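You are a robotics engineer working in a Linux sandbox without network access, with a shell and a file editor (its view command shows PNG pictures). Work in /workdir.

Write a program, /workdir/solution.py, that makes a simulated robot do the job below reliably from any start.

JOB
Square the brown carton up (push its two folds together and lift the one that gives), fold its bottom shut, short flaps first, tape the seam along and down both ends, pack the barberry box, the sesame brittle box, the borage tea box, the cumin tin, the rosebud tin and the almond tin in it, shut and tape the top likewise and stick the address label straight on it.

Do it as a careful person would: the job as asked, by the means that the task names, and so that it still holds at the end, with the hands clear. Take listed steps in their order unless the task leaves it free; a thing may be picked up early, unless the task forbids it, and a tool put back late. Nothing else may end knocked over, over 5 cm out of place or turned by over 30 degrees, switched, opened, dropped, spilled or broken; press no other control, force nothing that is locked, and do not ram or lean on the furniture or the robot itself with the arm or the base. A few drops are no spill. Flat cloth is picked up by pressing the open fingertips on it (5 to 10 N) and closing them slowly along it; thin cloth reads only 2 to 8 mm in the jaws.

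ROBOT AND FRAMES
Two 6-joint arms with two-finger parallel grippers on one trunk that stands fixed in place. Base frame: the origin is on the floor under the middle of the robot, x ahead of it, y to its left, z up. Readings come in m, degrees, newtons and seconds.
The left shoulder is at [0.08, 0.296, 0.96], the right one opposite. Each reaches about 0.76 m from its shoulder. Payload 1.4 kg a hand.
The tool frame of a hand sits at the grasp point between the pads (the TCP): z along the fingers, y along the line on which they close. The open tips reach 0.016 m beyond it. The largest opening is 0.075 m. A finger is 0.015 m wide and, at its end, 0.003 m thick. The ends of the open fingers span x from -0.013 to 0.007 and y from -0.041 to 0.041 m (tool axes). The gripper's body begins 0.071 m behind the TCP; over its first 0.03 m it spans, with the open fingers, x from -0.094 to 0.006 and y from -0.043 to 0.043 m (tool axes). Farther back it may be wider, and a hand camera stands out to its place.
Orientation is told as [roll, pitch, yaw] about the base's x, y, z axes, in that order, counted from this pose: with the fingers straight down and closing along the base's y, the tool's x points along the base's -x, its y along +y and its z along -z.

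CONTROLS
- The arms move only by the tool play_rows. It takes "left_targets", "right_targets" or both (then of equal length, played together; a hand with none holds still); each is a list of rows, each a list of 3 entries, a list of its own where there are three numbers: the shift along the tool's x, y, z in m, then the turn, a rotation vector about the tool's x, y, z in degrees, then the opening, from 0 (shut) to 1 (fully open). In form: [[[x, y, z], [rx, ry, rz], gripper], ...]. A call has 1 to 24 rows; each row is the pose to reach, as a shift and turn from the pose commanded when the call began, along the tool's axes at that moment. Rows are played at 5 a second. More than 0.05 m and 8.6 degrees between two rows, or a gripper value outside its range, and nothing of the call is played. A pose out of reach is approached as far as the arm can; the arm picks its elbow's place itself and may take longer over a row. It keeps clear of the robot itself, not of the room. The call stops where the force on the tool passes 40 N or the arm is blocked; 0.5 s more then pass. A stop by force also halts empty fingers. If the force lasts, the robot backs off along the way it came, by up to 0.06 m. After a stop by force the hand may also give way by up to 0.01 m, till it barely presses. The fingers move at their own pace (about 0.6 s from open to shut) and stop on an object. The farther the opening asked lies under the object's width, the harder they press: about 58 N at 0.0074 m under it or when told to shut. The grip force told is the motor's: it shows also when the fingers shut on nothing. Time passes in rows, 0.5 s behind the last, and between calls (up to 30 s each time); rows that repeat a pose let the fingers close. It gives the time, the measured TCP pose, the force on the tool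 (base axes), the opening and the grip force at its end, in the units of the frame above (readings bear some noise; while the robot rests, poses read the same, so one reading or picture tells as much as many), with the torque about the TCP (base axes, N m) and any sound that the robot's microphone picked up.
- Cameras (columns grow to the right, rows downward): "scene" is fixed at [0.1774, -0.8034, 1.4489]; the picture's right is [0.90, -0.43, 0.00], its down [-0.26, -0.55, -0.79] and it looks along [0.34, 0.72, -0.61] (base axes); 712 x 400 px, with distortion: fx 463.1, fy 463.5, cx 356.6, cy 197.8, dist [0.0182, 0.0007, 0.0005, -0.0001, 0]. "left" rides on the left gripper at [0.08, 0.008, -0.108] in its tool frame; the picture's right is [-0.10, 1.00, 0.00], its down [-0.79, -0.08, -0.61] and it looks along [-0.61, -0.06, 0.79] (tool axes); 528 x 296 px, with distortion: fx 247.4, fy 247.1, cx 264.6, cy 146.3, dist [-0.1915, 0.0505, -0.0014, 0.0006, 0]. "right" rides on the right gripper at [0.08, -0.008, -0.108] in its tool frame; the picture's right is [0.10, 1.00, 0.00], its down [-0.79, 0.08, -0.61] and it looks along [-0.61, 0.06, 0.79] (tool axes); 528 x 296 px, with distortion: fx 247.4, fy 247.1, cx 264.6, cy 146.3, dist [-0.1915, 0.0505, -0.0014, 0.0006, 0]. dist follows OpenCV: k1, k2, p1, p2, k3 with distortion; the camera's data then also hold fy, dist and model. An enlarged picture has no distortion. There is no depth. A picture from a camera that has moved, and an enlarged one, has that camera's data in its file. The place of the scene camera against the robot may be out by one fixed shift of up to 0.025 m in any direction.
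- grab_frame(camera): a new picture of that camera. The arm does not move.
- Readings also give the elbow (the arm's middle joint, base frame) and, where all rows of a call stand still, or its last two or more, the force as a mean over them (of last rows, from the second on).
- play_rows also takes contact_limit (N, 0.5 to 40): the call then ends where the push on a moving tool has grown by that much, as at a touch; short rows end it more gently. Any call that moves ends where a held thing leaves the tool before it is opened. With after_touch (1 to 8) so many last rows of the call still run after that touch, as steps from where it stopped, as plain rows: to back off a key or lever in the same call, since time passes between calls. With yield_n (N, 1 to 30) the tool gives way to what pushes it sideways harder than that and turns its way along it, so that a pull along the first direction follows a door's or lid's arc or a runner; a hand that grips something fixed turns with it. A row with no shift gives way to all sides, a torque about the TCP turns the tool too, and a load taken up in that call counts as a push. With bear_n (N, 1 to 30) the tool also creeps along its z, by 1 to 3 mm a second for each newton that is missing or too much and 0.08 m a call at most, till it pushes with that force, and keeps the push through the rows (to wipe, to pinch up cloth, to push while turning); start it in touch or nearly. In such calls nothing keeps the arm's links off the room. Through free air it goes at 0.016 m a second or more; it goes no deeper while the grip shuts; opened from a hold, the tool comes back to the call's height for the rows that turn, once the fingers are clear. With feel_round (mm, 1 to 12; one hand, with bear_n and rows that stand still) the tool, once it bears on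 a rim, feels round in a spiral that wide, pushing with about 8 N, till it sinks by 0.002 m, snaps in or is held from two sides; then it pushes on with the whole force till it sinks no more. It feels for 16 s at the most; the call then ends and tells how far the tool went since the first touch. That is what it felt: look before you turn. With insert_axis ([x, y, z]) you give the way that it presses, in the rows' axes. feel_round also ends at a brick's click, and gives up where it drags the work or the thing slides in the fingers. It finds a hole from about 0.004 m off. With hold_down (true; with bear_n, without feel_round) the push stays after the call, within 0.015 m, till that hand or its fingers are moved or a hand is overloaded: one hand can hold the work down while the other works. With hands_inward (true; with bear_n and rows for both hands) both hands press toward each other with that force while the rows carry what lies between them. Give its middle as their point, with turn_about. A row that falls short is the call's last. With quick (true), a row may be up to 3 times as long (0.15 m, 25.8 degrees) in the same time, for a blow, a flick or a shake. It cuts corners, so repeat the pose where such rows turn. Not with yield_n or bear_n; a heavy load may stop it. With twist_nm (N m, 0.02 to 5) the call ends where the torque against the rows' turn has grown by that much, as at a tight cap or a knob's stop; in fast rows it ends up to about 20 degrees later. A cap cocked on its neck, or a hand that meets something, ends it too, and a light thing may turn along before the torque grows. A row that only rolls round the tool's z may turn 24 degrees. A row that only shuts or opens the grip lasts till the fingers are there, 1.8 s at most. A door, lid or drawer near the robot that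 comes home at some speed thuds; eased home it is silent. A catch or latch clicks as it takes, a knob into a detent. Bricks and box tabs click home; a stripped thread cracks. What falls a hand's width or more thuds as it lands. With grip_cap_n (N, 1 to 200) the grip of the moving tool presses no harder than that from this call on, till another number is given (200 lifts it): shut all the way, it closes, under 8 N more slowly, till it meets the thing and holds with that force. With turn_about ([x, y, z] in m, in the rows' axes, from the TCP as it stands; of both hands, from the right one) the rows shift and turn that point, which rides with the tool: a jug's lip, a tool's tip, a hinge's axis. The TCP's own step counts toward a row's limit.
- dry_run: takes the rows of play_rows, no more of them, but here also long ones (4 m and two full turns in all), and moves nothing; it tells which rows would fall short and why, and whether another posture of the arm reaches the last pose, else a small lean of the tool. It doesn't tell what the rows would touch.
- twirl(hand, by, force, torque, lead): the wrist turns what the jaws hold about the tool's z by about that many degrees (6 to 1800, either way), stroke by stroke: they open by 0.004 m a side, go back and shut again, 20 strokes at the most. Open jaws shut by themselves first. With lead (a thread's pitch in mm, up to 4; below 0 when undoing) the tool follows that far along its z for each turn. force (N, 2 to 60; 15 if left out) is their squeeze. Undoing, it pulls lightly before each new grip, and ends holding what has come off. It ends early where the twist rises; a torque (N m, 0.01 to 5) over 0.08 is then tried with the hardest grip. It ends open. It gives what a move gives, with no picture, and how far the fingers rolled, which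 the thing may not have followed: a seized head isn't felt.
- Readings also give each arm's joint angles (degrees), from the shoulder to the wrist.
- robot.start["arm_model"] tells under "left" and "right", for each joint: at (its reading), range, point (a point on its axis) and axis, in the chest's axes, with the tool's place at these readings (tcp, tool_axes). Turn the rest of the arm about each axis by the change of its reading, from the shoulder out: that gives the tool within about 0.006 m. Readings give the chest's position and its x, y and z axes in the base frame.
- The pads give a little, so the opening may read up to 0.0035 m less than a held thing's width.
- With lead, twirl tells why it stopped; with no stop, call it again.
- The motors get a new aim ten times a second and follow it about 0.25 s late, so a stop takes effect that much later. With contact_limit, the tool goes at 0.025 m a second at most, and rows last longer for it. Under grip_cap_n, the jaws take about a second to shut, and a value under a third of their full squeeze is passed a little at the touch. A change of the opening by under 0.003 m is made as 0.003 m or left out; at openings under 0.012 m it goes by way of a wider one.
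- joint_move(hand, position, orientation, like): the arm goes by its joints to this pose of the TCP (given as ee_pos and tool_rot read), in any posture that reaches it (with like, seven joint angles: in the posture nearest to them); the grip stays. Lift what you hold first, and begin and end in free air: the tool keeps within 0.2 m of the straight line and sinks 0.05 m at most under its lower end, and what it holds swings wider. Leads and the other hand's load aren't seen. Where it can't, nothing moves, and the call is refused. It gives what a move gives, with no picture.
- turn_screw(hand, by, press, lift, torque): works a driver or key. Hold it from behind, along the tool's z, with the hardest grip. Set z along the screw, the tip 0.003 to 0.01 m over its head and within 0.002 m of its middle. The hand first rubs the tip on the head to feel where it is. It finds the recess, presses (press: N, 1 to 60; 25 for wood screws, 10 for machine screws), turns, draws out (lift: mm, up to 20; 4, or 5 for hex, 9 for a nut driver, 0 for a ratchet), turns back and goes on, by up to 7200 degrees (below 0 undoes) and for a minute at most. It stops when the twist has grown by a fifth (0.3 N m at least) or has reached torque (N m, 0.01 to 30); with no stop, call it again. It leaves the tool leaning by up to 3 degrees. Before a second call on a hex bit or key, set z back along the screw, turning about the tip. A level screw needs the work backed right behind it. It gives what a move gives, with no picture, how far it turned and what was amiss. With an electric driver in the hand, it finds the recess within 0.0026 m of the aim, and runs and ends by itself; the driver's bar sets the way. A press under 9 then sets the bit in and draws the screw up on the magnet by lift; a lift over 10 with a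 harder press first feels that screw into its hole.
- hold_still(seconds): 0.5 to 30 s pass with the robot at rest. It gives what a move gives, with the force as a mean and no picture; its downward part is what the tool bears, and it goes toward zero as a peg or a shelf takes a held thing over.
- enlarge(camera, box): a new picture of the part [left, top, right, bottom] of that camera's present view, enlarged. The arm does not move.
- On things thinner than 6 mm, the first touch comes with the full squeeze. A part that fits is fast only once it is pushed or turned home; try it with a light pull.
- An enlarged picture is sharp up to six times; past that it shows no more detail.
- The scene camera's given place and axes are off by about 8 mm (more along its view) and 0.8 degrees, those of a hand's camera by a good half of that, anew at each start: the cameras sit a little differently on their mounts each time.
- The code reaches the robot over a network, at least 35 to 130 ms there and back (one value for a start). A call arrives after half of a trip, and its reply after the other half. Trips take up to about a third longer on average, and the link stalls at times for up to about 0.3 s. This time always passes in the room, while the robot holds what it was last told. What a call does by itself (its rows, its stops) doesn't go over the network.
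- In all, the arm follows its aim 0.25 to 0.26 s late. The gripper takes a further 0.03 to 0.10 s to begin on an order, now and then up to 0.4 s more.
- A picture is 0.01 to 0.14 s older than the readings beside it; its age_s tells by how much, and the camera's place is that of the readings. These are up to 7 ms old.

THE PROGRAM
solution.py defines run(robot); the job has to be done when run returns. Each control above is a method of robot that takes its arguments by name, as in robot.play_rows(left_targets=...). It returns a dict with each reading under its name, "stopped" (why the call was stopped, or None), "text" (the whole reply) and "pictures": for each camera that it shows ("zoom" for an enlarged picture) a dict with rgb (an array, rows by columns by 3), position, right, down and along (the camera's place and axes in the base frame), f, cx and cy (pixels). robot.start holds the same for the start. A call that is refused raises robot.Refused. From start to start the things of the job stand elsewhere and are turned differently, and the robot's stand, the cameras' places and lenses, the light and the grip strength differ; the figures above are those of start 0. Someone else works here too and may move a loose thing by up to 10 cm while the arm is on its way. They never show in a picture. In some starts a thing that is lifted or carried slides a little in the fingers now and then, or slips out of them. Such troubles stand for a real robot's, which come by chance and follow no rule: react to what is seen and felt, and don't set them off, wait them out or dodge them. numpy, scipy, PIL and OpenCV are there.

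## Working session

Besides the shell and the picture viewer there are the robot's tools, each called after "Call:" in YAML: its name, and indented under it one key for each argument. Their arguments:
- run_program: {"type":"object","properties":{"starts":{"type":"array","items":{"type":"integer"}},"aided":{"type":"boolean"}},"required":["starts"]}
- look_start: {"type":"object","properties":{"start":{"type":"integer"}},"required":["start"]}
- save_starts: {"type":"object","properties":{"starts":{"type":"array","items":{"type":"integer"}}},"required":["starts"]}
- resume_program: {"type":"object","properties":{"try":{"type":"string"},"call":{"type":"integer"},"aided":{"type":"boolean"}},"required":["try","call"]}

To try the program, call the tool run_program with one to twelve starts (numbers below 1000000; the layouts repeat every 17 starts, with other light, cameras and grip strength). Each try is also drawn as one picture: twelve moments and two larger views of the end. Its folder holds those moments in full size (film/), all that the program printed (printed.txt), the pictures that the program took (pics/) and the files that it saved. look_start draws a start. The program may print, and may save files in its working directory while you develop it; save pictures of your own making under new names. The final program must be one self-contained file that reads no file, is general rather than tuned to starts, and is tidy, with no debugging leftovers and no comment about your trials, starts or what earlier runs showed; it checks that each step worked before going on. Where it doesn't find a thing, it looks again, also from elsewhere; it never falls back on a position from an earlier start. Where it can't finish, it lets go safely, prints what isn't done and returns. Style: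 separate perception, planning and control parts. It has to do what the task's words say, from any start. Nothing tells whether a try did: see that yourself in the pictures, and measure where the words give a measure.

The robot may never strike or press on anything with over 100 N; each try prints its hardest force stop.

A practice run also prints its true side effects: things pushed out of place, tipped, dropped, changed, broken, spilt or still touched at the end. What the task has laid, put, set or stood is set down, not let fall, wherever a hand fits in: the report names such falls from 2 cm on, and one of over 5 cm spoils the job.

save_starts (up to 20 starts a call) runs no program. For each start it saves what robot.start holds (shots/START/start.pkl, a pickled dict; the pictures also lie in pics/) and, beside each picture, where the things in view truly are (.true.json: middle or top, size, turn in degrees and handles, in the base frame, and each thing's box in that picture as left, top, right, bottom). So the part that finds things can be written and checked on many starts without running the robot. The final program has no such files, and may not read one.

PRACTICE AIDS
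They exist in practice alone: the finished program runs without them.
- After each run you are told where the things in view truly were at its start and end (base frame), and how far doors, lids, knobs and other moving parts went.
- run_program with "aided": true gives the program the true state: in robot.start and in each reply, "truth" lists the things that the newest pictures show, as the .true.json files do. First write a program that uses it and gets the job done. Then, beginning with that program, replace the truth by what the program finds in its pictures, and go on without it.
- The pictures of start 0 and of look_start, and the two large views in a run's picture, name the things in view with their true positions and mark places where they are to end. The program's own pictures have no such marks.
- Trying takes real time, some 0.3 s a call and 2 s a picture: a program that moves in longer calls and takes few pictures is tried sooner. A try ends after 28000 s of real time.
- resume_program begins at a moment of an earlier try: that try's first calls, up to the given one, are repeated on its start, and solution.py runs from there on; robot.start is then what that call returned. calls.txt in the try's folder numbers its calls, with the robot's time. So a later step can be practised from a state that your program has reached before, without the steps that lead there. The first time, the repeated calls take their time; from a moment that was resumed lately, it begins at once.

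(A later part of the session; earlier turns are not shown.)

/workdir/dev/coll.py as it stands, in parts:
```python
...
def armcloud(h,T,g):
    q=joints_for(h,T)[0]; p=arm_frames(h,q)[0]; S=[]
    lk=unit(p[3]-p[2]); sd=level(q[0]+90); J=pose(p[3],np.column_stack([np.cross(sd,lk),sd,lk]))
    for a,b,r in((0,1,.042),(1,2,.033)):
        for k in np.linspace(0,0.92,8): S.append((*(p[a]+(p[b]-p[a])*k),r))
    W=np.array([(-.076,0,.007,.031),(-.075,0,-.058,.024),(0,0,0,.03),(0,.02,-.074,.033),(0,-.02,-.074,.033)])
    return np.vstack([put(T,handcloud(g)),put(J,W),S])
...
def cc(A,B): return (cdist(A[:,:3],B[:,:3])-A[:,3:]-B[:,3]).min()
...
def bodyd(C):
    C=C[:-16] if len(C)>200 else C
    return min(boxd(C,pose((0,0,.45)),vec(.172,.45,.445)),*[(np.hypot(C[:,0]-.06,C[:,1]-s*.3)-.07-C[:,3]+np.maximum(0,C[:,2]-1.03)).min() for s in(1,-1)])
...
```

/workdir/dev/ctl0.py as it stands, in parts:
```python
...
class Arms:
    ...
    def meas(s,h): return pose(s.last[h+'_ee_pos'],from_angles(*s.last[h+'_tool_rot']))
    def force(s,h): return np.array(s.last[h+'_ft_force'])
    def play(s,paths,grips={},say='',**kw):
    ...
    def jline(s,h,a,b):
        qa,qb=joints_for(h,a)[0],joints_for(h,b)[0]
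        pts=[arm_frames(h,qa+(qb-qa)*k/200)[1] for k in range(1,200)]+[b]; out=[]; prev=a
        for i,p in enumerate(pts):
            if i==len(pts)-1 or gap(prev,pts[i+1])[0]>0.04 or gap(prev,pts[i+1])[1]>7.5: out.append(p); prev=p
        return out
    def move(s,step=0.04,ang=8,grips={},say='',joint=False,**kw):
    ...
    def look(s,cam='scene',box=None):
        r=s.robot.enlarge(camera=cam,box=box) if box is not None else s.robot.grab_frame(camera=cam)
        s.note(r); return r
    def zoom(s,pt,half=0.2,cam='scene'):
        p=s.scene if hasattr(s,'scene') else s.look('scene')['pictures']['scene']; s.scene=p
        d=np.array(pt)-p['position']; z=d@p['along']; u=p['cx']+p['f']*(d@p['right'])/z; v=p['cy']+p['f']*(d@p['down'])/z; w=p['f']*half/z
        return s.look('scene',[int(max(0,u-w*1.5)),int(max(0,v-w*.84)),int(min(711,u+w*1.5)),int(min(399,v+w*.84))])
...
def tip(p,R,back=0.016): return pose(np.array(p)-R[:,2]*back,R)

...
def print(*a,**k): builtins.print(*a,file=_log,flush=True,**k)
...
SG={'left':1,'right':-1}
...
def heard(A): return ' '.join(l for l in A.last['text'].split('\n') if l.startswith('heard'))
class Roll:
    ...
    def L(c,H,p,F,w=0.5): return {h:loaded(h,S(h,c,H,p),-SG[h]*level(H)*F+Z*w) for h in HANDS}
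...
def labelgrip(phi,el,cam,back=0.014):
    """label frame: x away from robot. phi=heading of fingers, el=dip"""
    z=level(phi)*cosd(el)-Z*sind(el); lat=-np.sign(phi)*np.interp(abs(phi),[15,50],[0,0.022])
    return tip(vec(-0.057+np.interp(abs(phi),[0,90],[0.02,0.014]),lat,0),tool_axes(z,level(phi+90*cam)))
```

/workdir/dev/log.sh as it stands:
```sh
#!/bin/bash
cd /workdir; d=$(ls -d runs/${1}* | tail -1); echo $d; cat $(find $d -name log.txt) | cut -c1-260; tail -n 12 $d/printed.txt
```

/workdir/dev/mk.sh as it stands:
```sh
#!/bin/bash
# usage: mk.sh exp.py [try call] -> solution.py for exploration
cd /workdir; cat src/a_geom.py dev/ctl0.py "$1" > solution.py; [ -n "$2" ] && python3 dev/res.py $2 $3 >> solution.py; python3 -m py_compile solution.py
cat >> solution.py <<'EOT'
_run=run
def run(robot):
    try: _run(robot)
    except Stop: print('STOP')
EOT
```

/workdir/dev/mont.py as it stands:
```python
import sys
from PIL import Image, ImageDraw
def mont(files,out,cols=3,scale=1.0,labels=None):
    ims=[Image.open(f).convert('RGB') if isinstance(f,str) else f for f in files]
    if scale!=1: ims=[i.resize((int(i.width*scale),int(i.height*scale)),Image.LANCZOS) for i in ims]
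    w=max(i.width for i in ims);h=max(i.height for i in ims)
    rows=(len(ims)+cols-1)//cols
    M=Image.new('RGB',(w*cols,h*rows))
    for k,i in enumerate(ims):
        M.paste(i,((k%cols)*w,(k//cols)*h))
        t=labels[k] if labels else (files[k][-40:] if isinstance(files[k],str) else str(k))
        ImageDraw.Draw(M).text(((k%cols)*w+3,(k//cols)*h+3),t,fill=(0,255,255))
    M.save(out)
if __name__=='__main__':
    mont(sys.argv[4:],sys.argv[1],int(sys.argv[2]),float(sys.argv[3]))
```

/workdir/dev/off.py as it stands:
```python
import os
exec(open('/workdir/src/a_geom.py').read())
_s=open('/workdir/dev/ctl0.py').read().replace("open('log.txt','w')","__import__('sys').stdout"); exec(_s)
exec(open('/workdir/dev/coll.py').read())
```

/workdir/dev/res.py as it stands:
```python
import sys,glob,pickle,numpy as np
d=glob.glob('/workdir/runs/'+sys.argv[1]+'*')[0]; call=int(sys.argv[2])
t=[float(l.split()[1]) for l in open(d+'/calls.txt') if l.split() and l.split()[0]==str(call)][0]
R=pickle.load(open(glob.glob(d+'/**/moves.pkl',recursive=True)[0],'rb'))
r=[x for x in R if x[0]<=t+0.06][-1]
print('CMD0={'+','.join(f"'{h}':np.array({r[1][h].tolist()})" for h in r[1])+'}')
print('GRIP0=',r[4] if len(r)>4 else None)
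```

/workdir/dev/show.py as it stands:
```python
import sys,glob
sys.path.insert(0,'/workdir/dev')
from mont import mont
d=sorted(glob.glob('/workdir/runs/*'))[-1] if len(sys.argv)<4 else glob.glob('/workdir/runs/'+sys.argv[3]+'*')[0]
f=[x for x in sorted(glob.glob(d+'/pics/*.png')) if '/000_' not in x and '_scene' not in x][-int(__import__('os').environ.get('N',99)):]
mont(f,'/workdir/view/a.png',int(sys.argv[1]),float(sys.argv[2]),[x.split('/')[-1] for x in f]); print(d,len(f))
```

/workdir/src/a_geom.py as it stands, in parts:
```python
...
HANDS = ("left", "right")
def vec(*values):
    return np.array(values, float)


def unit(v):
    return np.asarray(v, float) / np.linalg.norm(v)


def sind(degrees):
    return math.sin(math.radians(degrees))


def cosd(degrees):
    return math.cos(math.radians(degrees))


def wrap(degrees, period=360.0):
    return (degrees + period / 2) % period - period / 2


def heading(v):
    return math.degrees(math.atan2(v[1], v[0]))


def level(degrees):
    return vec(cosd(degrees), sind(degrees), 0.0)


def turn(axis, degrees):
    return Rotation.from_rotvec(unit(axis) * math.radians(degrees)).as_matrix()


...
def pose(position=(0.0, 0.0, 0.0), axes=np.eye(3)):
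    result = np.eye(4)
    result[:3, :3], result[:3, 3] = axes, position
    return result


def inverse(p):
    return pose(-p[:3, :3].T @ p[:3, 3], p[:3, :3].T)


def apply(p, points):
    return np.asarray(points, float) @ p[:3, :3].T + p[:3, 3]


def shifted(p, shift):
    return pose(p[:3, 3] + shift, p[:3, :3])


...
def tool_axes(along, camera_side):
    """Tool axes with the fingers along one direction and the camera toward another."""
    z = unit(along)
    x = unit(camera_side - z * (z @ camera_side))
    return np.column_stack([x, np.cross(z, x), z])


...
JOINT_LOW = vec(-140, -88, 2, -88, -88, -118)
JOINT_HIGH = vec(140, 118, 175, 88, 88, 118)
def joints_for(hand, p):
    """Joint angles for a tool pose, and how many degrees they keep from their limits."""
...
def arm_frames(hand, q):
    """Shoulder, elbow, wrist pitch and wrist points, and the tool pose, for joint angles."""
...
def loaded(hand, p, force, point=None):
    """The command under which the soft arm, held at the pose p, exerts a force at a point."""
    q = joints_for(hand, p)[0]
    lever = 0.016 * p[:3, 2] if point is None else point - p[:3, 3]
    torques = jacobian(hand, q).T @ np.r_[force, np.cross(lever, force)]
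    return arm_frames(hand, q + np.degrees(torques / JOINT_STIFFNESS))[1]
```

Call:
resume_program:
  try: "057_start13"
  call: 287
  aided: true

```text
start 13: the program crashed; ended at 335 s after 1 calls; force stops 0; side effects: pc label is still touched; picture: runs/058_start13/film.png
truly, at the start (base frame, m): brown carton middle [0.398, 0.084, 0.742], turned -90.0 degrees; barberry box middle [0.627, 0.404, 0.758], turned -34.0 degrees; brown carton inside top [0.353, 0.084, 0.818], turned -90.0 degrees; sesame brittle box middle [0.387, 0.292, 0.755], turned 38.0 degrees; borage tea box middle [0.587, 0.266, 0.76], turned -62.0 degrees; cumin tin middle [0.424, 0.397, 0.759], turned -56.0 degrees; rosebud tin middle [0.282, 0.316, 0.76], turned 137.0 degrees; almond tin middle [0.305, 0.409, 0.76], turned -60.0 degrees; address label middle [0.558, -0.449, 0.815], turned -81.0 degrees; brown carton back bottom flap middle [0.308, -0.065, 0.751], turned to 0.0 degrees (shut 90.0, open 0.0); brown carton right bottom flap middle [0.311, -0.1, 0.744], turned to -0.0 degrees (shut 90.0, open 0.0); brown carton front bottom flap middle [0.309, 0.085, 0.742], turned to 0.0 degrees (shut 90.0, open 0.0); brown carton left bottom flap middle [0.313, 0.12, 0.748], turned to 0.0 degrees (shut 90.0, open 0.0); brown carton back wall middle [0.397, -0.066, 0.751], turned to 178.0 degrees (shut 90.0, open 0.0); brown carton right wall middle [0.396, -0.101, 0.744], turned to 2.0 degrees (shut 90.0, open 0.0); brown carton left wall middle [0.398, 0.119, 0.748], turned to 2.0 degrees (shut 90.0, open 0.0)
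truly, at the end (base frame, m): brown carton middle [0.391, -0.075, 0.866], turned -26.0 degrees; barberry box middle [0.627, 0.404, 0.758], turned -34.0 degrees; brown carton inside top [0.425, -0.006, 0.911], turned -26.0 degrees; sesame brittle box middle [0.387, 0.292, 0.755], turned 38.0 degrees; borage tea box middle [0.587, 0.266, 0.76], turned -62.0 degrees; cumin tin middle [0.424, 0.397, 0.759], turned -56.0 degrees; rosebud tin middle [0.282, 0.316, 0.76], turned 137.0 degrees; address label middle [0.503, -0.458, 0.869], turned -81.0 degrees; brown carton left wall middle [0.327, 0.042, 0.866], turned to 87.4 degrees (shut 90.0, open 0.0); label feeder middle [0.584, -0.444, 0.777], turned -81.0 degrees; brown carton left bottom flap middle [0.361, 0.024, 0.913], turned to 90.0 degrees (shut 90.0, open 0.0); brown carton left top flap middle [0.326, 0.042, 0.782], turned to -1.3 degrees (shut 90.0, open 0.0); red tape gun middle [0.344, -0.327, 0.769], turned 69.0 degrees; brown carton back bottom flap middle [0.447, 0.026, 0.917], turned to 90.3 degrees (shut 90.0, open 0.0); brown carton front bottom flap middle [0.408, -0.04, 0.917], turned to 90.3 degrees (shut 90.0, open 0.0); brown carton back top flap middle [0.464, 0.061, 0.778], turned to -1.3 degrees (shut 90.0, open 0.0)
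truly, parts that move: brown carton back bottom flap turns from 90 (shut) to 0 (open) degrees: 0 at the start, 0 to 90.3 on the way, 90.3 at the end; brown carton right bottom flap turns from 90 (shut) to 0 (open) degrees: -0 at the start, -0 to -0 on the way, -0 at the end; brown carton front bottom flap turns from 90 (shut) to 0 (open) degrees: 0 at the start, 0 to 90.3 on the way, 90.3 at the end; brown carton left bottom flap turns from 90 (shut) to 0 (open) degrees: 0 at the start, 0 to 90 on the way, 90 at the end; brown carton back wall turns from 90 (shut) to 0 (open) degrees: 178 at the start, 178 to 178 on the way, 178 at the end; brown carton right wall turns from 90 (shut) to 0 (open) degrees: 2 at the start, 2 to 2 on the way, 2 at the end; brown carton left wall turns from 90 (shut) to 0 (open) degrees: 2 at the start, 2 to 87.4 on the way, 87.4 at the end; brown carton left top flap turns from 90 (shut) to 0 (open) degrees: -1.3 at the start, -1.3 to -1.3 on the way, -1.3 at the end
Traceback (most recent call last):
  File "solution.py", line 470, in run
    try: _run(robot)
         ~~~~^^^^^^^
  File "solution.py", line 458, in run
    print([round(joints_for('right',P(h))[1]) for h in(0,.08)],joints_for('right',P(0))[0], bodyd(armcloud('right',P(0),0)),cc(armcloud('right',P(0),0),armcloud('left',A.cmd['left'],0)))
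                                                                                            ^^^^^
NameError: name 'bodyd' is not defined
```

```bash
cd /workdir; dev/log.sh;  N=2 python3 dev/show.py 2 0.8
```

```text
runs/058_start13
Traceback (most recent call last):
  File "solution.py", line 470, in run
    try: _run(robot)
         ~~~~^^^^^^^
  File "solution.py", line 458, in run
    print([round(joints_for('right',P(h))[1]) for h in(0,.08)],joints_for('right',P(0))[0], bodyd(armcloud('right',P(0),0)),cc(armcloud('right',P(0),0),armcloud('left',A.cmd['left'],0)))
                                                                                            ^^^^^
NameError: name 'bodyd' is not defined
/workdir/runs/058_start13 1
```

View /workdir/view/a.png

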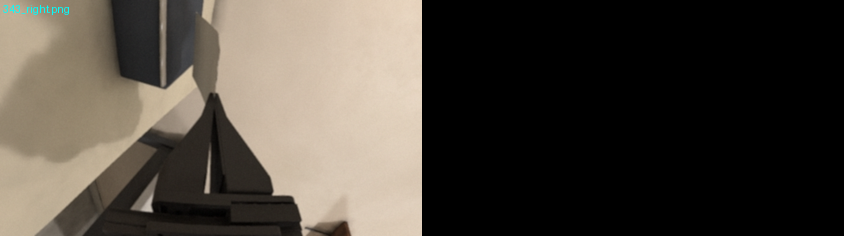

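```bash
cd /workdir; sed -i '/bodyd/d' dev/l2.py; cat > dev/t0.py <<'EOT'
exec(open('/workdir/dev/off.py').read())
for zz in(0.921,0.846):
 for H in(154,180,200):
  c=vec(.427,-.009,zz);u=level(H); v=np.cross(u,Z); L=pose(c-v*0.034,turn(Z,heading(-u)))
  print(zz,H,[(el,cam,round(joints_for('right',shifted(L@labelgrip(0,el,cam),Z*h))[1]),round(1000*bodyd(armcloud('right',L@labelgrip(0,el,cam),0)))) for el,h in((25,0),(25,.08),(40,0)) for cam in(1,-1)])
EOT
python3 dev/t0.py
```

```text
0.921 154 [(25, 1, -62, 74), (25, -1, 23, 85), (25, 1, -62, 74), (25, -1, 16, 85), (40, 1, -55, 93), (40, -1, 29, 118)]
0.921 180 [(25, 1, -1, 86), (25, -1, 35, 86), (25, 1, -1, 86), (25, -1, 35, 86), (40, 1, -8, 129), (40, -1, 48, 129)]
0.921 200 [(25, 1, 21, 84), (25, -1, 31, 90), (25, 1, 21, 84), (25, -1, 41, 90), (40, 1, 18, 137), (40, -1, 44, 118)]
0.846 154 [(25, 1, -62, 18), (25, -1, 23, 44), (25, 1, -62, 18), (25, -1, 23, 44), (40, 1, -55, 62), (40, -1, 38, 68)]
0.846 180 [(25, 1, -1, 30), (25, -1, 35, 30), (25, 1, -1, 30), (25, -1, 35, 30), (40, 1, -8, 74), (40, -1, 48, 74)]
0.846 200 [(25, 1, 18, 33), (25, -1, 28, 32), (25, 1, 21, 33), (25, -1, 31, 32), (40, 1, 18, 96), (40, -1, 38, 79)]
```

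```bash
cd /workdir; sed -i 's/L=pose(c-v\*0.034,turn(Z,heading(-u)))/L=pose(c,turn(Z,18))/' dev/l2.py; dev/mk.sh dev/l2.py 057 287
```

```text
(no output)
```

Call:
resume_program:
  try: "057_start13"
  call: 287
  aided: true

```text
start 13: the program ran to its end; ended at 355 s after 29 calls; force stops 0; side effects: pc label is still touched; picture: runs/059_start13/film.png
truly, at the start (base frame, m): brown carton middle [0.398, 0.084, 0.742], turned -90.0 degrees; barberry box middle [0.627, 0.404, 0.758], turned -34.0 degrees; brown carton inside top [0.353, 0.084, 0.818], turned -90.0 degrees; sesame brittle box middle [0.387, 0.292, 0.755], turned 38.0 degrees; borage tea box middle [0.587, 0.266, 0.76], turned -62.0 degrees; cumin tin middle [0.424, 0.397, 0.759], turned -56.0 degrees; rosebud tin middle [0.282, 0.316, 0.76], turned 137.0 degrees; almond tin middle [0.305, 0.409, 0.76], turned -60.0 degrees; address label middle [0.558, -0.449, 0.815], turned -81.0 degrees; brown carton back bottom flap middle [0.308, -0.065, 0.751], turned to 0.0 degrees (shut 90.0, open 0.0); brown carton right bottom flap middle [0.311, -0.1, 0.744], turned to -0.0 degrees (shut 90.0, open 0.0); brown carton front bottom flap middle [0.309, 0.085, 0.742], turned to 0.0 degrees (shut 90.0, open 0.0); brown carton left bottom flap middle [0.313, 0.12, 0.748], turned to 0.0 degrees (shut 90.0, open 0.0); brown carton back wall middle [0.397, -0.066, 0.751], turned to 178.0 degrees (shut 90.0, open 0.0); brown carton right wall middle [0.396, -0.101, 0.744], turned to 2.0 degrees (shut 90.0, open 0.0); brown carton left wall middle [0.398, 0.119, 0.748], turned to 2.0 degrees (shut 90.0, open 0.0)
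truly, at the end (base frame, m): brown carton middle [0.302, -0.1, 0.866], turned -21.0 degrees; barberry box middle [0.627, 0.404, 0.758], turned -34.0 degrees; brown carton inside top [0.33, -0.029, 0.911], turned -21.0 degrees; sesame brittle box middle [0.387, 0.292, 0.755], turned 38.0 degrees; borage tea box middle [0.587, 0.266, 0.76], turned -62.0 degrees; cumin tin middle [0.424, 0.397, 0.759], turned -56.0 degrees; rosebud tin middle [0.282, 0.316, 0.76], turned 137.0 degrees; address label middle [0.338, -0.022, 0.941], turned -67.0 degrees; brown carton front bottom flap middle [0.316, -0.064, 0.917], turned to 90.2 degrees (shut 90.0, open 0.0); brown carton left bottom flap middle [0.264, -0.004, 0.913], turned to 90.0 degrees (shut 90.0, open 0.0); brown carton back bottom flap middle [0.35, 0.005, 0.917], turned to 90.3 degrees (shut 90.0, open 0.0); brown carton right bottom flap middle [0.403, -0.055, 0.913], turned to 90.0 degrees (shut 90.0, open 0.0); brown carton left wall middle [0.229, 0.011, 0.866], turned to 87.4 degrees (shut 90.0, open 0.0); brown carton back wall middle [0.364, 0.041, 0.866], turned to 92.6 degrees (shut 90.0, open 0.0); brown carton right wall middle [0.437, -0.07, 0.866], turned to 87.4 degrees (shut 90.0, open 0.0); brown carton front top flap middle [0.303, -0.099, 0.778], turned to 1.2 degrees (shut 90.0, open 0.0)
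truly, parts that move: brown carton back bottom flap turns from 90 (shut) to 0 (open) degrees: 0 at the start, 0 to 90.3 on the way, 90.3 at the end; brown carton right bottom flap turns from 90 (shut) to 0 (open) degrees: -0 at the start, -0 to 90 on the way, 90 at the end; brown carton front bottom flap turns from 90 (shut) to 0 (open) degrees: 0 at the start, 0 to 90.3 on the way, 90.2 at the end; brown carton left bottom flap turns from 90 (shut) to 0 (open) degrees: 0 at the start, 0 to 90 on the way, 90 at the end; brown carton back wall turns from 90 (shut) to 0 (open) degrees: 178 at the start, 92.6 to 178 on the way, 92.6 at the end; brown carton right wall turns from 90 (shut) to 0 (open) degrees: 2 at the start, 2 to 87.4 on the way, 87.4 at the end; brown carton left wall turns from 90 (shut) to 0 (open) degrees: 2 at the start, 2 to 87.4 on the way, 87.4 at the end; brown carton left top flap turns from 90 (shut) to 0 (open) degrees: -1.3 at the start, -1.3 to -1.3 on the way, -1.3 at the end
```

```bash
cd /workdir; dev/log.sh;  N=2 python3 dev/show.py 2 0.8
```

```text
runs/059_start13
jump left [-0.0004 -0.001   0.0021] 0.4 None
above [13. 11. 73.] 1 37 [0.962, 1.026] [-18.   1.  88.] 0.0001 [ 0.7 -0.3 -0.2] 
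0.06 [11.  9. 45.] 1 37 [0.935, 0.998] [-20.  -1.  61.] 0.0001 [0.2 0.  0.8] 
0.045 [ 7.  7. 31.] 1 37 [0.92, 0.983] [-25.  -1.  46.] 0.0001 [1.8 0.7 1.2] 
0.03 [ 4.  8. 23.] 1 28 [0.919, 0.968] [-32.  -0.  31.] 0.0001 [-0.1 -0.7  1.4] 
0.015 [ 3.  8. 15.] 1 18 [0.919, 0.953] [-36.  -1.  15.] 0.0001 [1.1 0.  1. ] 
0.0 [4. 7. 7.] 1 4 [0.919, 0.938] [-36.  -1.   1.] 0.0001 [ 0.3 -0.1  0.9] 
open [1. 7. 5.] 1 3 [0.919, 0.933] [-39.  -2.  -1.] 0.0102 [-0.3 -0.5 -0.1] 
0.01 [-5.  8.  7.] 2 11 [0.919, 0.937] [-45.  -1.   3.] 0.0102 [2.2 1.1 0.8] 
0.02 [-15.   9.   7.] 2 12 [0.919, 0.938] [-55.  -0.   4.] 0.0102 [2.5 0.8 0.1] 
0.035 [-30.  10.   7.] 3 11 [0.919, 0.937] [-71.  -1.   4.] 0.0102 [ 1.7  0.6 -1.5] 
away [-88.  16.  20.] 5 41 [0.919, 0.963] [-122.    1.   30.] 0.0102 [ 2.3  3.1 -0.6] 
/workdir/runs/059_start13 2
```

View /workdir/view/a.png

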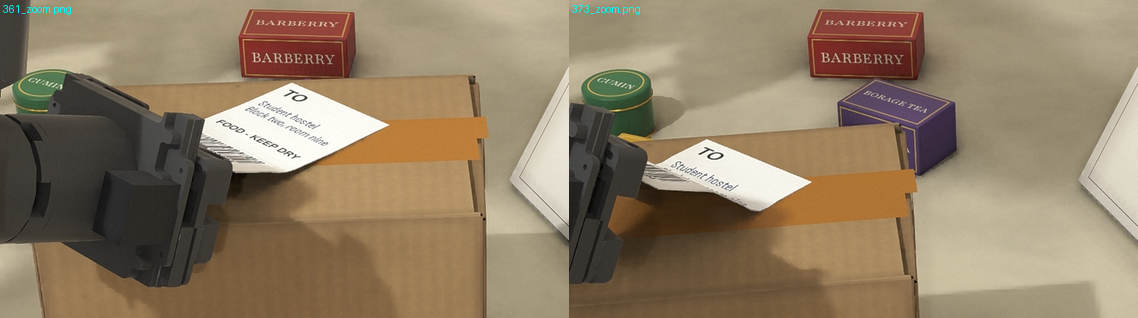

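```bash
cd /workdir; grep -n enlarge runs/059*/calls.txt | tail -2; cat > dev/l3.py <<'EOT'
c=vec(0.4269,-0.0092,0.920); L=pose(c,turn(Z,18)); d=L[:3,0]; n=L[:3,1]
P=lambda h,el=25,b=0: shifted(L@labelgrip(0,el,1),Z*(h+0.003)-d*b)
def LP(x,y,hh=0): return tip(c+d*x+n*y+Z*hh,tool_axes(-Z*cosd(35)-n*sind(35),n))
def run(robot):
    A=Arms(robot)
    def st(s):
        A.look(); t=A.truth['address label']; print(s,np.round(apply(inverse(L),t['centre'])*1000),round(wrap(t['yaw']+90-heading(d))),t['tilt'],t['foot_top_z'],np.round(apply(inverse(L),apply(A.meas('right'),(0,0,.016)))*1000),A.last['right_grip_width'],A.force('right'),A.truth['brown carton']['centre'],heard(A))
    A.move(left=LP(0.03,0.008,0.05),joint=True,grips={'left':0.4}); A.move(left=LP(0.03,0.008)); A.move(left=loaded('left',LP(0.03,0.008),-Z*12)); st('pressed')
    A.move(right=P(0.003,30),grips={'right':0.12}); A.move(right=A.cmd['right']); st('open')
    for b in(0.01,0.02,0.03,0.04,0.055,0.07): A.move(right=P(0.003,30,b),step=0.005); st(b)
    A.move(right=P(0.03,30,0.09)); st('away'); A.zoom(c,0.1)
    for x in(0,-0.025):
        A.move(left=[shifted(A.meas('left'),Z*0.02),LP(x,0.008,0.02),LP(x,0.008)],step=0.015); A.move(left=loaded('left',LP(x,0.008),-Z*10)); st(x)
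    A.move(left=[shifted(A.meas('left'),Z*0.03+n*0.1)]); st('end'); A.zoom(c,0.1)
EOT
cat > dev/t0.py <<'EOT'
exec(open('/workdir/dev/off.py').read()); exec(open('/workdir/dev/l3.py').read())
print([round(joints_for('left',LP(x,.008,h))[1]) for x,h in((.03,.05),(.03,0),(-.025,0))],cc(armcloud('left',LP(.03,.008),.4),armcloud('right',P(0),0.1)))
EOT
python3 dev/t0.py
```

```text
304:304 347.6 s enlarge
316:316 354.6 s enlarge
[35, 46, 52] 0.04345716201398992
```

```bash
cd /workdir; dev/mk.sh dev/l3.py 059 304
```

```text
(no output)
```

Call:
resume_program:
  try: "059_start13"
  call: 304
  aided: true

```text
start 13: the program ran to its end; ended at 372 s after 32 calls; force stops 0; side effects: none; picture: runs/060_start13/film.png
truly, at the start (base frame, m): brown carton middle [0.398, 0.084, 0.742], turned -90.0 degrees; barberry box middle [0.627, 0.404, 0.758], turned -34.0 degrees; brown carton inside top [0.353, 0.084, 0.818], turned -90.0 degrees; sesame brittle box middle [0.387, 0.292, 0.755], turned 38.0 degrees; borage tea box middle [0.587, 0.266, 0.76], turned -62.0 degrees; cumin tin middle [0.424, 0.397, 0.759], turned -56.0 degrees; rosebud tin middle [0.282, 0.316, 0.76], turned 137.0 degrees; almond tin middle [0.305, 0.409, 0.76], turned -60.0 degrees; address label middle [0.558, -0.449, 0.815], turned -81.0 degrees; brown carton back bottom flap middle [0.308, -0.065, 0.751], turned to 0.0 degrees (shut 90.0, open 0.0); brown carton right bottom flap middle [0.311, -0.1, 0.744], turned to -0.0 degrees (shut 90.0, open 0.0); brown carton front bottom flap middle [0.309, 0.085, 0.742], turned to 0.0 degrees (shut 90.0, open 0.0); brown carton left bottom flap middle [0.313, 0.12, 0.748], turned to 0.0 degrees (shut 90.0,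 open 0.0); brown carton back wall middle [0.397, -0.066, 0.751], turned to 178.0 degrees (shut 90.0, open 0.0); brown carton right wall middle [0.396, -0.101, 0.744], turned to 2.0 degrees (shut 90.0, open 0.0); brown carton left wall middle [0.398, 0.119, 0.748], turned to 2.0 degrees (shut 90.0, open 0.0)
truly, at the end (base frame, m): brown carton middle [0.365, -0.028, 0.866], turned -31.0 degrees; barberry box middle [0.627, 0.404, 0.758], turned -34.0 degrees; brown carton inside top [0.404, 0.037, 0.911], turned -31.0 degrees; sesame brittle box middle [0.387, 0.292, 0.755], turned 38.0 degrees; borage tea box middle [0.587, 0.266, 0.76], turned -62.0 degrees; cumin tin middle [0.424, 0.397, 0.759], turned -56.0 degrees; rosebud tin middle [0.282, 0.316, 0.76], turned 137.0 degrees; almond tin middle [0.305, 0.409, 0.76], turned -60.0 degrees; address label middle [0.406, 0.042, 0.919], turned -76.0 degrees; brown carton left bottom flap middle [0.343, 0.073, 0.913], turned to 89.9 degrees (shut 90.0, open 0.0); brown carton back bottom flap middle [0.43, 0.067, 0.917], turned to 90.2 degrees (shut 90.0, open 0.0); brown carton front bottom flap middle [0.384, 0.004, 0.917], turned to 90.2 degrees (shut 90.0, open 0.0); brown carton left wall middle [0.312, 0.094, 0.866], turned to 87.4 degrees (shut 90.0, open 0.0); brown carton back wall middle [0.45, 0.1, 0.866], turned to 92.6 degrees (shut 90.0, open 0.0); brown carton right bottom flap middle [0.471, -0.001, 0.913], turned to 89.9 degrees (shut 90.0, open 0.0); brown carton left top flap middle [0.311, 0.094, 0.782], turned to -1.3 degrees (shut 90.0, open 0.0)
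truly, parts that move: brown carton back bottom flap turns from 90 (shut) to 0 (open) degrees: 0 at the start, 0 to 90.3 on the way, 90.2 at the end; brown carton right bottom flap turns from 90 (shut) to 0 (open) degrees: -0 at the start, -0 to 90 on the way, 89.9 at the end; brown carton front bottom flap turns from 90 (shut) to 0 (open) degrees: 0 at the start, 0 to 90.3 on the way, 90.2 at the end; brown carton left bottom flap turns from 90 (shut) to 0 (open) degrees: 0 at the start, 0 to 90 on the way, 89.9 at the end; brown carton back wall turns from 90 (shut) to 0 (open) degrees: 178 at the start, 92.6 to 178 on the way, 92.6 at the end; brown carton right wall turns from 90 (shut) to 0 (open) degrees: 2 at the start, 2 to 87.4 on the way, 87.4 at the end; brown carton left wall turns from 90 (shut) to 0 (open) degrees: 2 at the start, 2 to 87.4 on the way, 87.4 at the end; brown carton left top flap turns from 90 (shut) to 0 (open) degrees: -1.3 at the start, -1.3 to -1.3 on the way, -1.3 at the end
```

```bash
cd /workdir; dev/log.sh;  N=2 python3 dev/show.py 2 0.8
```

```text
runs/060_start13
pressed [4. 7. 8.] 1 5 [0.919, 0.937] [-37.  -1.   1.] 0.0001 [ 1.5  0.6 -0.1] [0.391, -0.075, 0.866] 
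open [2. 7. 5.] 1 4 [0.919, 0.931] [-39.  -2.  -0.] 0.0102 [-0.3  0.2 -0.1] [0.391, -0.075, 0.866] 
0.01 [2. 7. 5.] 1 4 [0.919, 0.931] [-46.   0.   3.] 0.0102 [ 2.4  0.2 -0.7] [0.391, -0.075, 0.866] 
0.02 [1. 7. 0.] 1 4 [0.919, 0.922] [-56.  -0.   3.] 0.0102 [ 1.8  1.3 -2. ] [0.391, -0.075, 0.866] 
0.03 [1. 7. 0.] 1 4 [0.919, 0.922] [-66.   0.   4.] 0.0102 [ 4.   2.7 -1.6] [0.391, -0.075, 0.866] 
0.04 [1. 7. 0.] 1 4 [0.919, 0.922] [-76.   1.   3.] 0.0102 [1.4 0.2 0.2] [0.391, -0.075, 0.866] 
0.055 [1. 7. 0.] 1 4 [0.918, 0.922] [-92.   1.   4.] 0.0102 [ 2.8  2.5 -1.7] [0.391, -0.075, 0.866] 
0.07 [1. 7. 0.] 1 4 [0.918, 0.922] [-106.   -0.    4.] 0.0102 [ 2.1  0.9 -0.6] [0.391, -0.075, 0.866] 
away [1. 7. 0.] 1 4 [0.918, 0.922] [-128.   -1.   27.] 0.0102 [ 2.4  0.  -3.5] [0.391, -0.075, 0.866] 
0 [ 2.  8. -1.] 1 0 [0.919, 0.92] [-128.   -2.   28.] 0.0102 [ 0.3  0.4 -1.4] [0.391, -0.075, 0.866] 
-0.025 [ 2.  8. -1.] 1 0 [0.919, 0.92] [-128.   -1.   28.] 0.0102 [ 0.3  0.1 -0.6] [0.391, -0.075, 0.866] 
end [-4. 55. -1.] -4 0 [0.919, 0.92] [-128.   -1.   28.] 0.0102 [ 0.4 -1.1 -0.7] [0.365, -0.028, 0.866] 
/workdir/runs/060_start13 2
```

View /workdir/view/a.png

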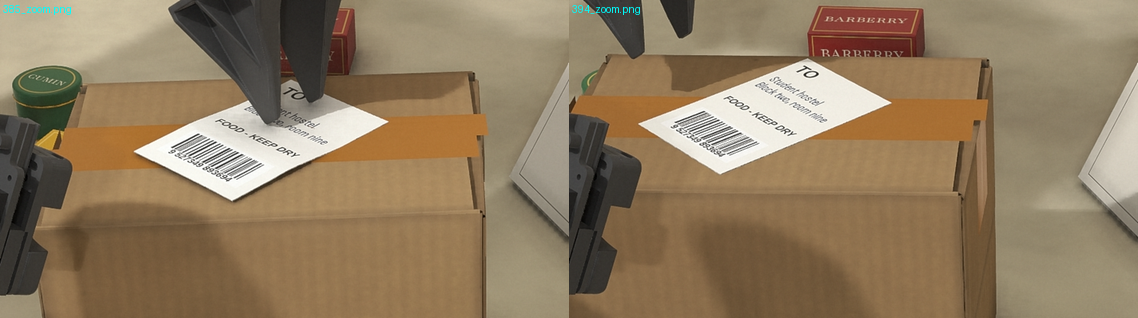

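```bash
cd /workdir
cat > dev/k0.py <<'EOT'
exec(open('/workdir/dev/off.py').read())
rng=np.random.default_rng(1); out={}
for h in HANDS:
    s=SG[h]; Q=[]
    while len(Q)<1500:
        q=rng.uniform(JOINT_LOW+8,JOINT_HIGH-8); q[0]=rng.uniform(-60,35)*s
        T=arm_frames(h,q)[1]; p=T[:3,3]
        if not(0.25<p[0]<0.55 and 0.84<p[2]<1.05 and -0.12<s*p[1]<0.45) or q[2]<30: continue
        cam=apply(T,(0.08,0,-0.108)); al=T[:3,:3]@vec(-.61,0,.79); d=vec(0.55,0.05,0.78)-cam
        if al@unit(d)<cosd(28) or np.linalg.norm(d)>0.55: continue
        C=armcloud(h,T,1.0)
        if (C[:-16,2]-C[:-16,3]).min()<0.85 or C[:,0].max()>0.6 or bodyd(C)<0.03: continue
        Q.append(q)
        if len(Q)>=400: break
    Q=np.array(Q); W=vec(1.5,1.5,1.5,1,1,.7); sel=[0]
    while len(sel)<26: sel.append(int(np.argmax(np.min(np.linalg.norm((Q[:,None]-Q[sel])*W,axis=2),1))))
    Q=list(Q[sel]); cur=vec(0,10,100,70,0,0); o=[]
    while Q: k=int(np.argmin([np.abs(q-cur).max() for q in Q])); cur=Q.pop(k); o.append(cur.round().tolist())
    out[h]=o; print(np.min(o,0),np.max(o,0))
open('/workdir/dev/k1.py','w').write('QS='+repr(out)+'''
def run(robot):
    A=Arms(robot); A.strict=False; D=[]
    park=lambda h: arm_frames(h,vec(SG[h]*50,-20,110,60,0,0))[1]
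    def grab(cam,box=None):
        r=A.look(cam,box); D.append((cam,r['pictures']['zoom' if box else cam],{k:v for k,v in A.last.items() if k not in('text','pictures')},r.get('truth')))
    A.move(left=park('left'),right=park('right'),joint=True); grab('scene')
    for h in HANDS:
        for q in QS[h]:
            T=arm_frames(h,np.array(q))[1]; P=A.jline(h,A.cmd[h],T)
            if min(apply(p,(0,0,.016))[2] for p in P)<0.84: P=[shifted(p,Z*max(0,0.85-apply(p,(0,0,.016))[2])) for p in P]
            A.play({h:P}); grab(h)
        A.move(**{h:park(h)},joint=True)
    for b in([0,0,356,200],[356,0,711,200],[0,200,356,399],[356,200,711,399],[178,100,534,300]): grab('scene',b)
    pickle.dump(D,open('cal.pkl','wb'))
''')
EOT
time python3 dev/k0.py; dev/mk.sh dev/k1.py
```

```text
[ -60.  -55.   45.  -72.  -79. -110.] [ 32.  56. 166.  78.  75. 109.]
[ -22.  -37.   30.  -71.  -79. -110.] [ 60.  62. 166.  80.  79.  99.]
real	0m11.113s
user	0m10.542s
sys	0m0.143s
```

Call:
run_program:
  starts: [13,3]
  aided: true

```text
start 13: the program ran to its end; ended at 145 s after 114 calls; force stops 0; side effects: none; picture: runs/061_start13/film.png
truly, at the start (base frame, m): brown carton middle [0.398, 0.084, 0.742], turned -90.0 degrees; barberry box middle [0.627, 0.404, 0.758], turned -34.0 degrees; brown carton inside top [0.353, 0.084, 0.818], turned -90.0 degrees; sesame brittle box middle [0.387, 0.292, 0.755], turned 38.0 degrees; borage tea box middle [0.587, 0.266, 0.76], turned -62.0 degrees; cumin tin middle [0.424, 0.397, 0.759], turned -56.0 degrees; rosebud tin middle [0.282, 0.316, 0.76], turned 137.0 degrees; almond tin middle [0.305, 0.409, 0.76], turned -60.0 degrees; address label middle [0.558, -0.449, 0.815], turned -81.0 degrees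; brown carton back bottom flap middle [0.308, -0.065, 0.751], turned to 0.0 degrees (shut 90.0, open 0.0); brown carton right bottom flap middle [0.311, -0.1, 0.744], turned to -0.0 degrees (shut 90.0, open 0.0); brown carton front bottom flap middle [0.309, 0.085, 0.742], turned to 0.0 degrees (shut 90.0, open 0.0); brown carton left bottom flap middle [0.313, 0.12, 0.748], turned to 0.0 degrees (shut 90.0, open 0.0); brown carton back wall middle [0.397, -0.066, 0.751], turned to 178.0 degrees (shut 90.0, open 0.0); brown carton right wall middle [0.396, -0.101, 0.744], turned to 2.0 degrees (shut 90.0, open 0.0); brown carton left wall middle [0.398, 0.119, 0.748], turned to 2.0 degrees (shut 90.0, open 0.0)
truly, at the end (base frame, m): brown carton middle [0.398, 0.084, 0.742], turned -90.0 degrees; brown carton inside top [0.353, 0.084, 0.818], turned -90.0 degrees; sesame brittle box middle [0.387, 0.292, 0.755], turned 38.0 degrees; borage tea box middle [0.587, 0.266, 0.76], turned -62.0 degrees; cumin tin middle [0.424, 0.397, 0.759], turned -56.0 degrees; rosebud tin middle [0.282, 0.316, 0.76], turned 137.0 degrees; almond tin middle [0.305, 0.409, 0.76], turned -60.0 degrees; address label middle [0.558, -0.449, 0.815], turned -81.0 degrees; red tape gun middle [0.457, -0.279, 0.769], turned -1.0 degrees
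truly, parts that move: brown carton back bottom flap turns from 90 (shut) to 0 (open) degrees: 0 at the start, 0 to 0 on the way, 0 at the end; brown carton right bottom flap turns from 90 (shut) to 0 (open) degrees: -0 at the start, -0 to -0 on the way, -0 at the end; brown carton front bottom flap turns from 90 (shut) to 0 (open) degrees: 0 at the start, 0 to 0 on the way, 0 at the end; brown carton left bottom flap turns from 90 (shut) to 0 (open) degrees: 0 at the start, 0 to 0 on the way, 0 at the end; brown carton back wall turns from 90 (shut) to 0 (open) degrees: 178 at the start, 178 to 178 on the way, 178 at the end; brown carton right wall turns from 90 (shut) to 0 (open) degrees: 2 at the start, 2 to 2 on the way, 2 at the end; brown carton left wall turns from 90 (shut) to 0 (open) degrees: 2 at the start, 2 to 2 on the way, 2 at the end; brown carton left top flap turns from 90 (shut) to 0 (open) degrees: 0 at the start, 0 to 0 on the way, 0 at the end

start 3: the program ran to its end; ended at 138 s after 114 calls; force stops 0; side effects: none; picture: runs/061_start3/film.png
truly, at the start (base frame, m): brown carton middle [0.387, 0.019, 0.742], turned -79.0 degrees; barberry box middle [0.517, 0.302, 0.758], turned 75.0 degrees; brown carton inside top [0.344, 0.01, 0.818], turned -79.0 degrees; sesame brittle box middle [0.624, 0.383, 0.755], turned 128.0 degrees; borage tea box middle [0.626, 0.225, 0.76], turned -11.0 degrees; cumin tin middle [0.414, 0.323, 0.759], turned -89.0 degrees; rosebud tin middle [0.397, 0.412, 0.76], turned 39.0 degrees; almond tin middle [0.562, 0.139, 0.76], turned 178.0 degrees; address label middle [0.456, -0.532, 0.815], turned -125.0 degrees; brown carton back bottom flap middle [0.33, -0.146, 0.751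], turned to 0.0 degrees (shut 90.0, open 0.0); brown carton front bottom flap middle [0.3, 0.001, 0.742], turned to 0.0 degrees (shut 90.0, open 0.0); brown carton left bottom flap middle [0.297, 0.037, 0.748], turned to 0.0 degrees (shut 90.0, open 0.0); brown carton back wall middle [0.417, -0.128, 0.751], turned to 178.0 degrees (shut 90.0, open 0.0); brown carton left wall middle [0.38, 0.053, 0.748], turned to 2.0 degrees (shut 90.0, open 0.0); brown carton left top flap middle [0.464, 0.07, 0.748], turned to 0.0 degrees (shut 90.0, open 0.0); brown carton back top flap middle [0.504, -0.11, 0.751], turned to 0.0 degrees (shut 90.0, open 0.0)
truly, at the end (base frame, m): barberry box middle [0.517, 0.302, 0.758], turned 75.0 degrees; brown carton inside top [0.344, 0.01, 0.818], turned -79.0 degrees; sesame brittle box middle [0.624, 0.383, 0.755], turned 128.0 degrees; borage tea box middle [0.626, 0.225, 0.76], turned -11.0 degrees; cumin tin middle [0.414, 0.323, 0.759], turned -89.0 degrees; rosebud tin middle [0.397, 0.412, 0.76], turned 39.0 degrees; almond tin middle [0.562, 0.139, 0.76], turned 178.0 degrees; address label middle [0.456, -0.532, 0.815], turned -125.0 degrees; label feeder middle [0.478, -0.547, 0.777], turned -125.0 degrees; red tape gun middle [0.491, -0.332, 0.769], turned -13.0 degrees; brown carton right bottom flap middle [0.341, -0.179, 0.744], turned to -0.0 degrees (shut 90.0, open 0.0)
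truly, parts that move: brown carton back bottom flap turns from 90 (shut) to 0 (open) degrees: 0 at the start, 0 to 0 on the way, 0 at the end; brown carton front bottom flap turns from 90 (shut) to 0 (open) degrees: 0 at the start, 0 to 0 on the way, 0 at the end; brown carton left bottom flap turns from 90 (shut) to 0 (open) degrees: 0 at the start, 0 to 0 on the way, 0 at the end; brown carton back wall turns from 90 (shut) to 0 (open) degrees: 178 at the start, 178 to 178 on the way, 178 at the end; brown carton left wall turns from 90 (shut) to 0 (open) degrees: 2 at the start, 2 to 2 on the way, 2 at the end; brown carton left top flap turns from 90 (shut) to 0 (open) degrees: 0 at the start, 0 to 0 on the way, 0 at the end; brown carton back top flap turns from 90 (shut) to 0 (open) degrees: 0 at the start, 0 to 0 on the way, 0 at the end; brown carton front top flap turns from 90 (shut) to 0 (open) degrees: 0 at the start, 0 to 0 on the way, 0 at the end
```

```bash
cd /workdir; python3 - <<'EOT'
import pickle,glob,numpy as np,cv2
rows=[]
for s in(13,3):
    D=pickle.load(open(glob.glob(f'runs/061_start{s}/**/cal.pkl',recursive=True)[0],'rb'))
    print({k:(v if k!='rgb' else v.shape) for k,v in D[1][1].items()}); 
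    ims=[D[i][1]['rgb'] for i in(2,9,17,24,30,38,45,50)]
    rows+= [np.hstack(ims[:4]),np.hstack(ims[4:])]
    sift=cv2.SIFT_create(contrastThreshold=0.02); print([len(sift.detect(cv2.cvtColor(d[1]['rgb'],cv2.COLOR_RGB2GRAY))) for d in D][:30])
cv2.imwrite('view/a.png',cv2.resize(np.vstack(rows)[...,::-1],None,fx=.75,fy=.75,interpolation=cv2.INTER_AREA))
EOT
```

```text
{'position': array([0.3261, 0.1977, 1.0931]), 'right': array([0.2318, 0.969 , 0.0853]), 'down': array([ 0.4765, -0.1896,  0.8585]), 'along': array([ 0.8481, -0.1584, -0.5056]), 'f': 247.4, 'cx': 264.6, 'cy': 146.3, 'fy': 247.1, 'dist': array([-0.1915,  0.0505, -0.0014,  0.0006,  0.    ]), 'model': 'radial', 'age_s': 0.105, 'rgb': (296, 528, 3)}
[1125, 573, 629, 571, 647, 636, 652, 489, 625, 812, 743, 847, 781, 838, 734, 592, 695, 572, 469, 593, 543, 639, 660, 616, 668, 707, 717, 361, 598, 291]
{'position': array([0.3273, 0.1967, 1.094 ]), 'right': array([0.2285, 0.9701, 0.0829]), 'down': array([ 0.4769, -0.1857,  0.8592]), 'along': array([ 0.8489, -0.1567, -0.505 ]), 'f': 247.4, 'cx': 264.6, 'cy': 146.3, 'fy': 247.1, 'dist': array([-0.1915,  0.0505, -0.0014,  0.0006,  0.    ]), 'model': 'radial', 'age_s': 0.035, 'rgb': (296, 528, 3)}
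[929, 417, 552, 323, 519, 582, 584, 366, 715, 678, 548, 786, 636, 701, 680, 640, 558, 404, 412, 525, 446, 524, 637, 510, 683, 668, 646, 476, 659, 414]
```

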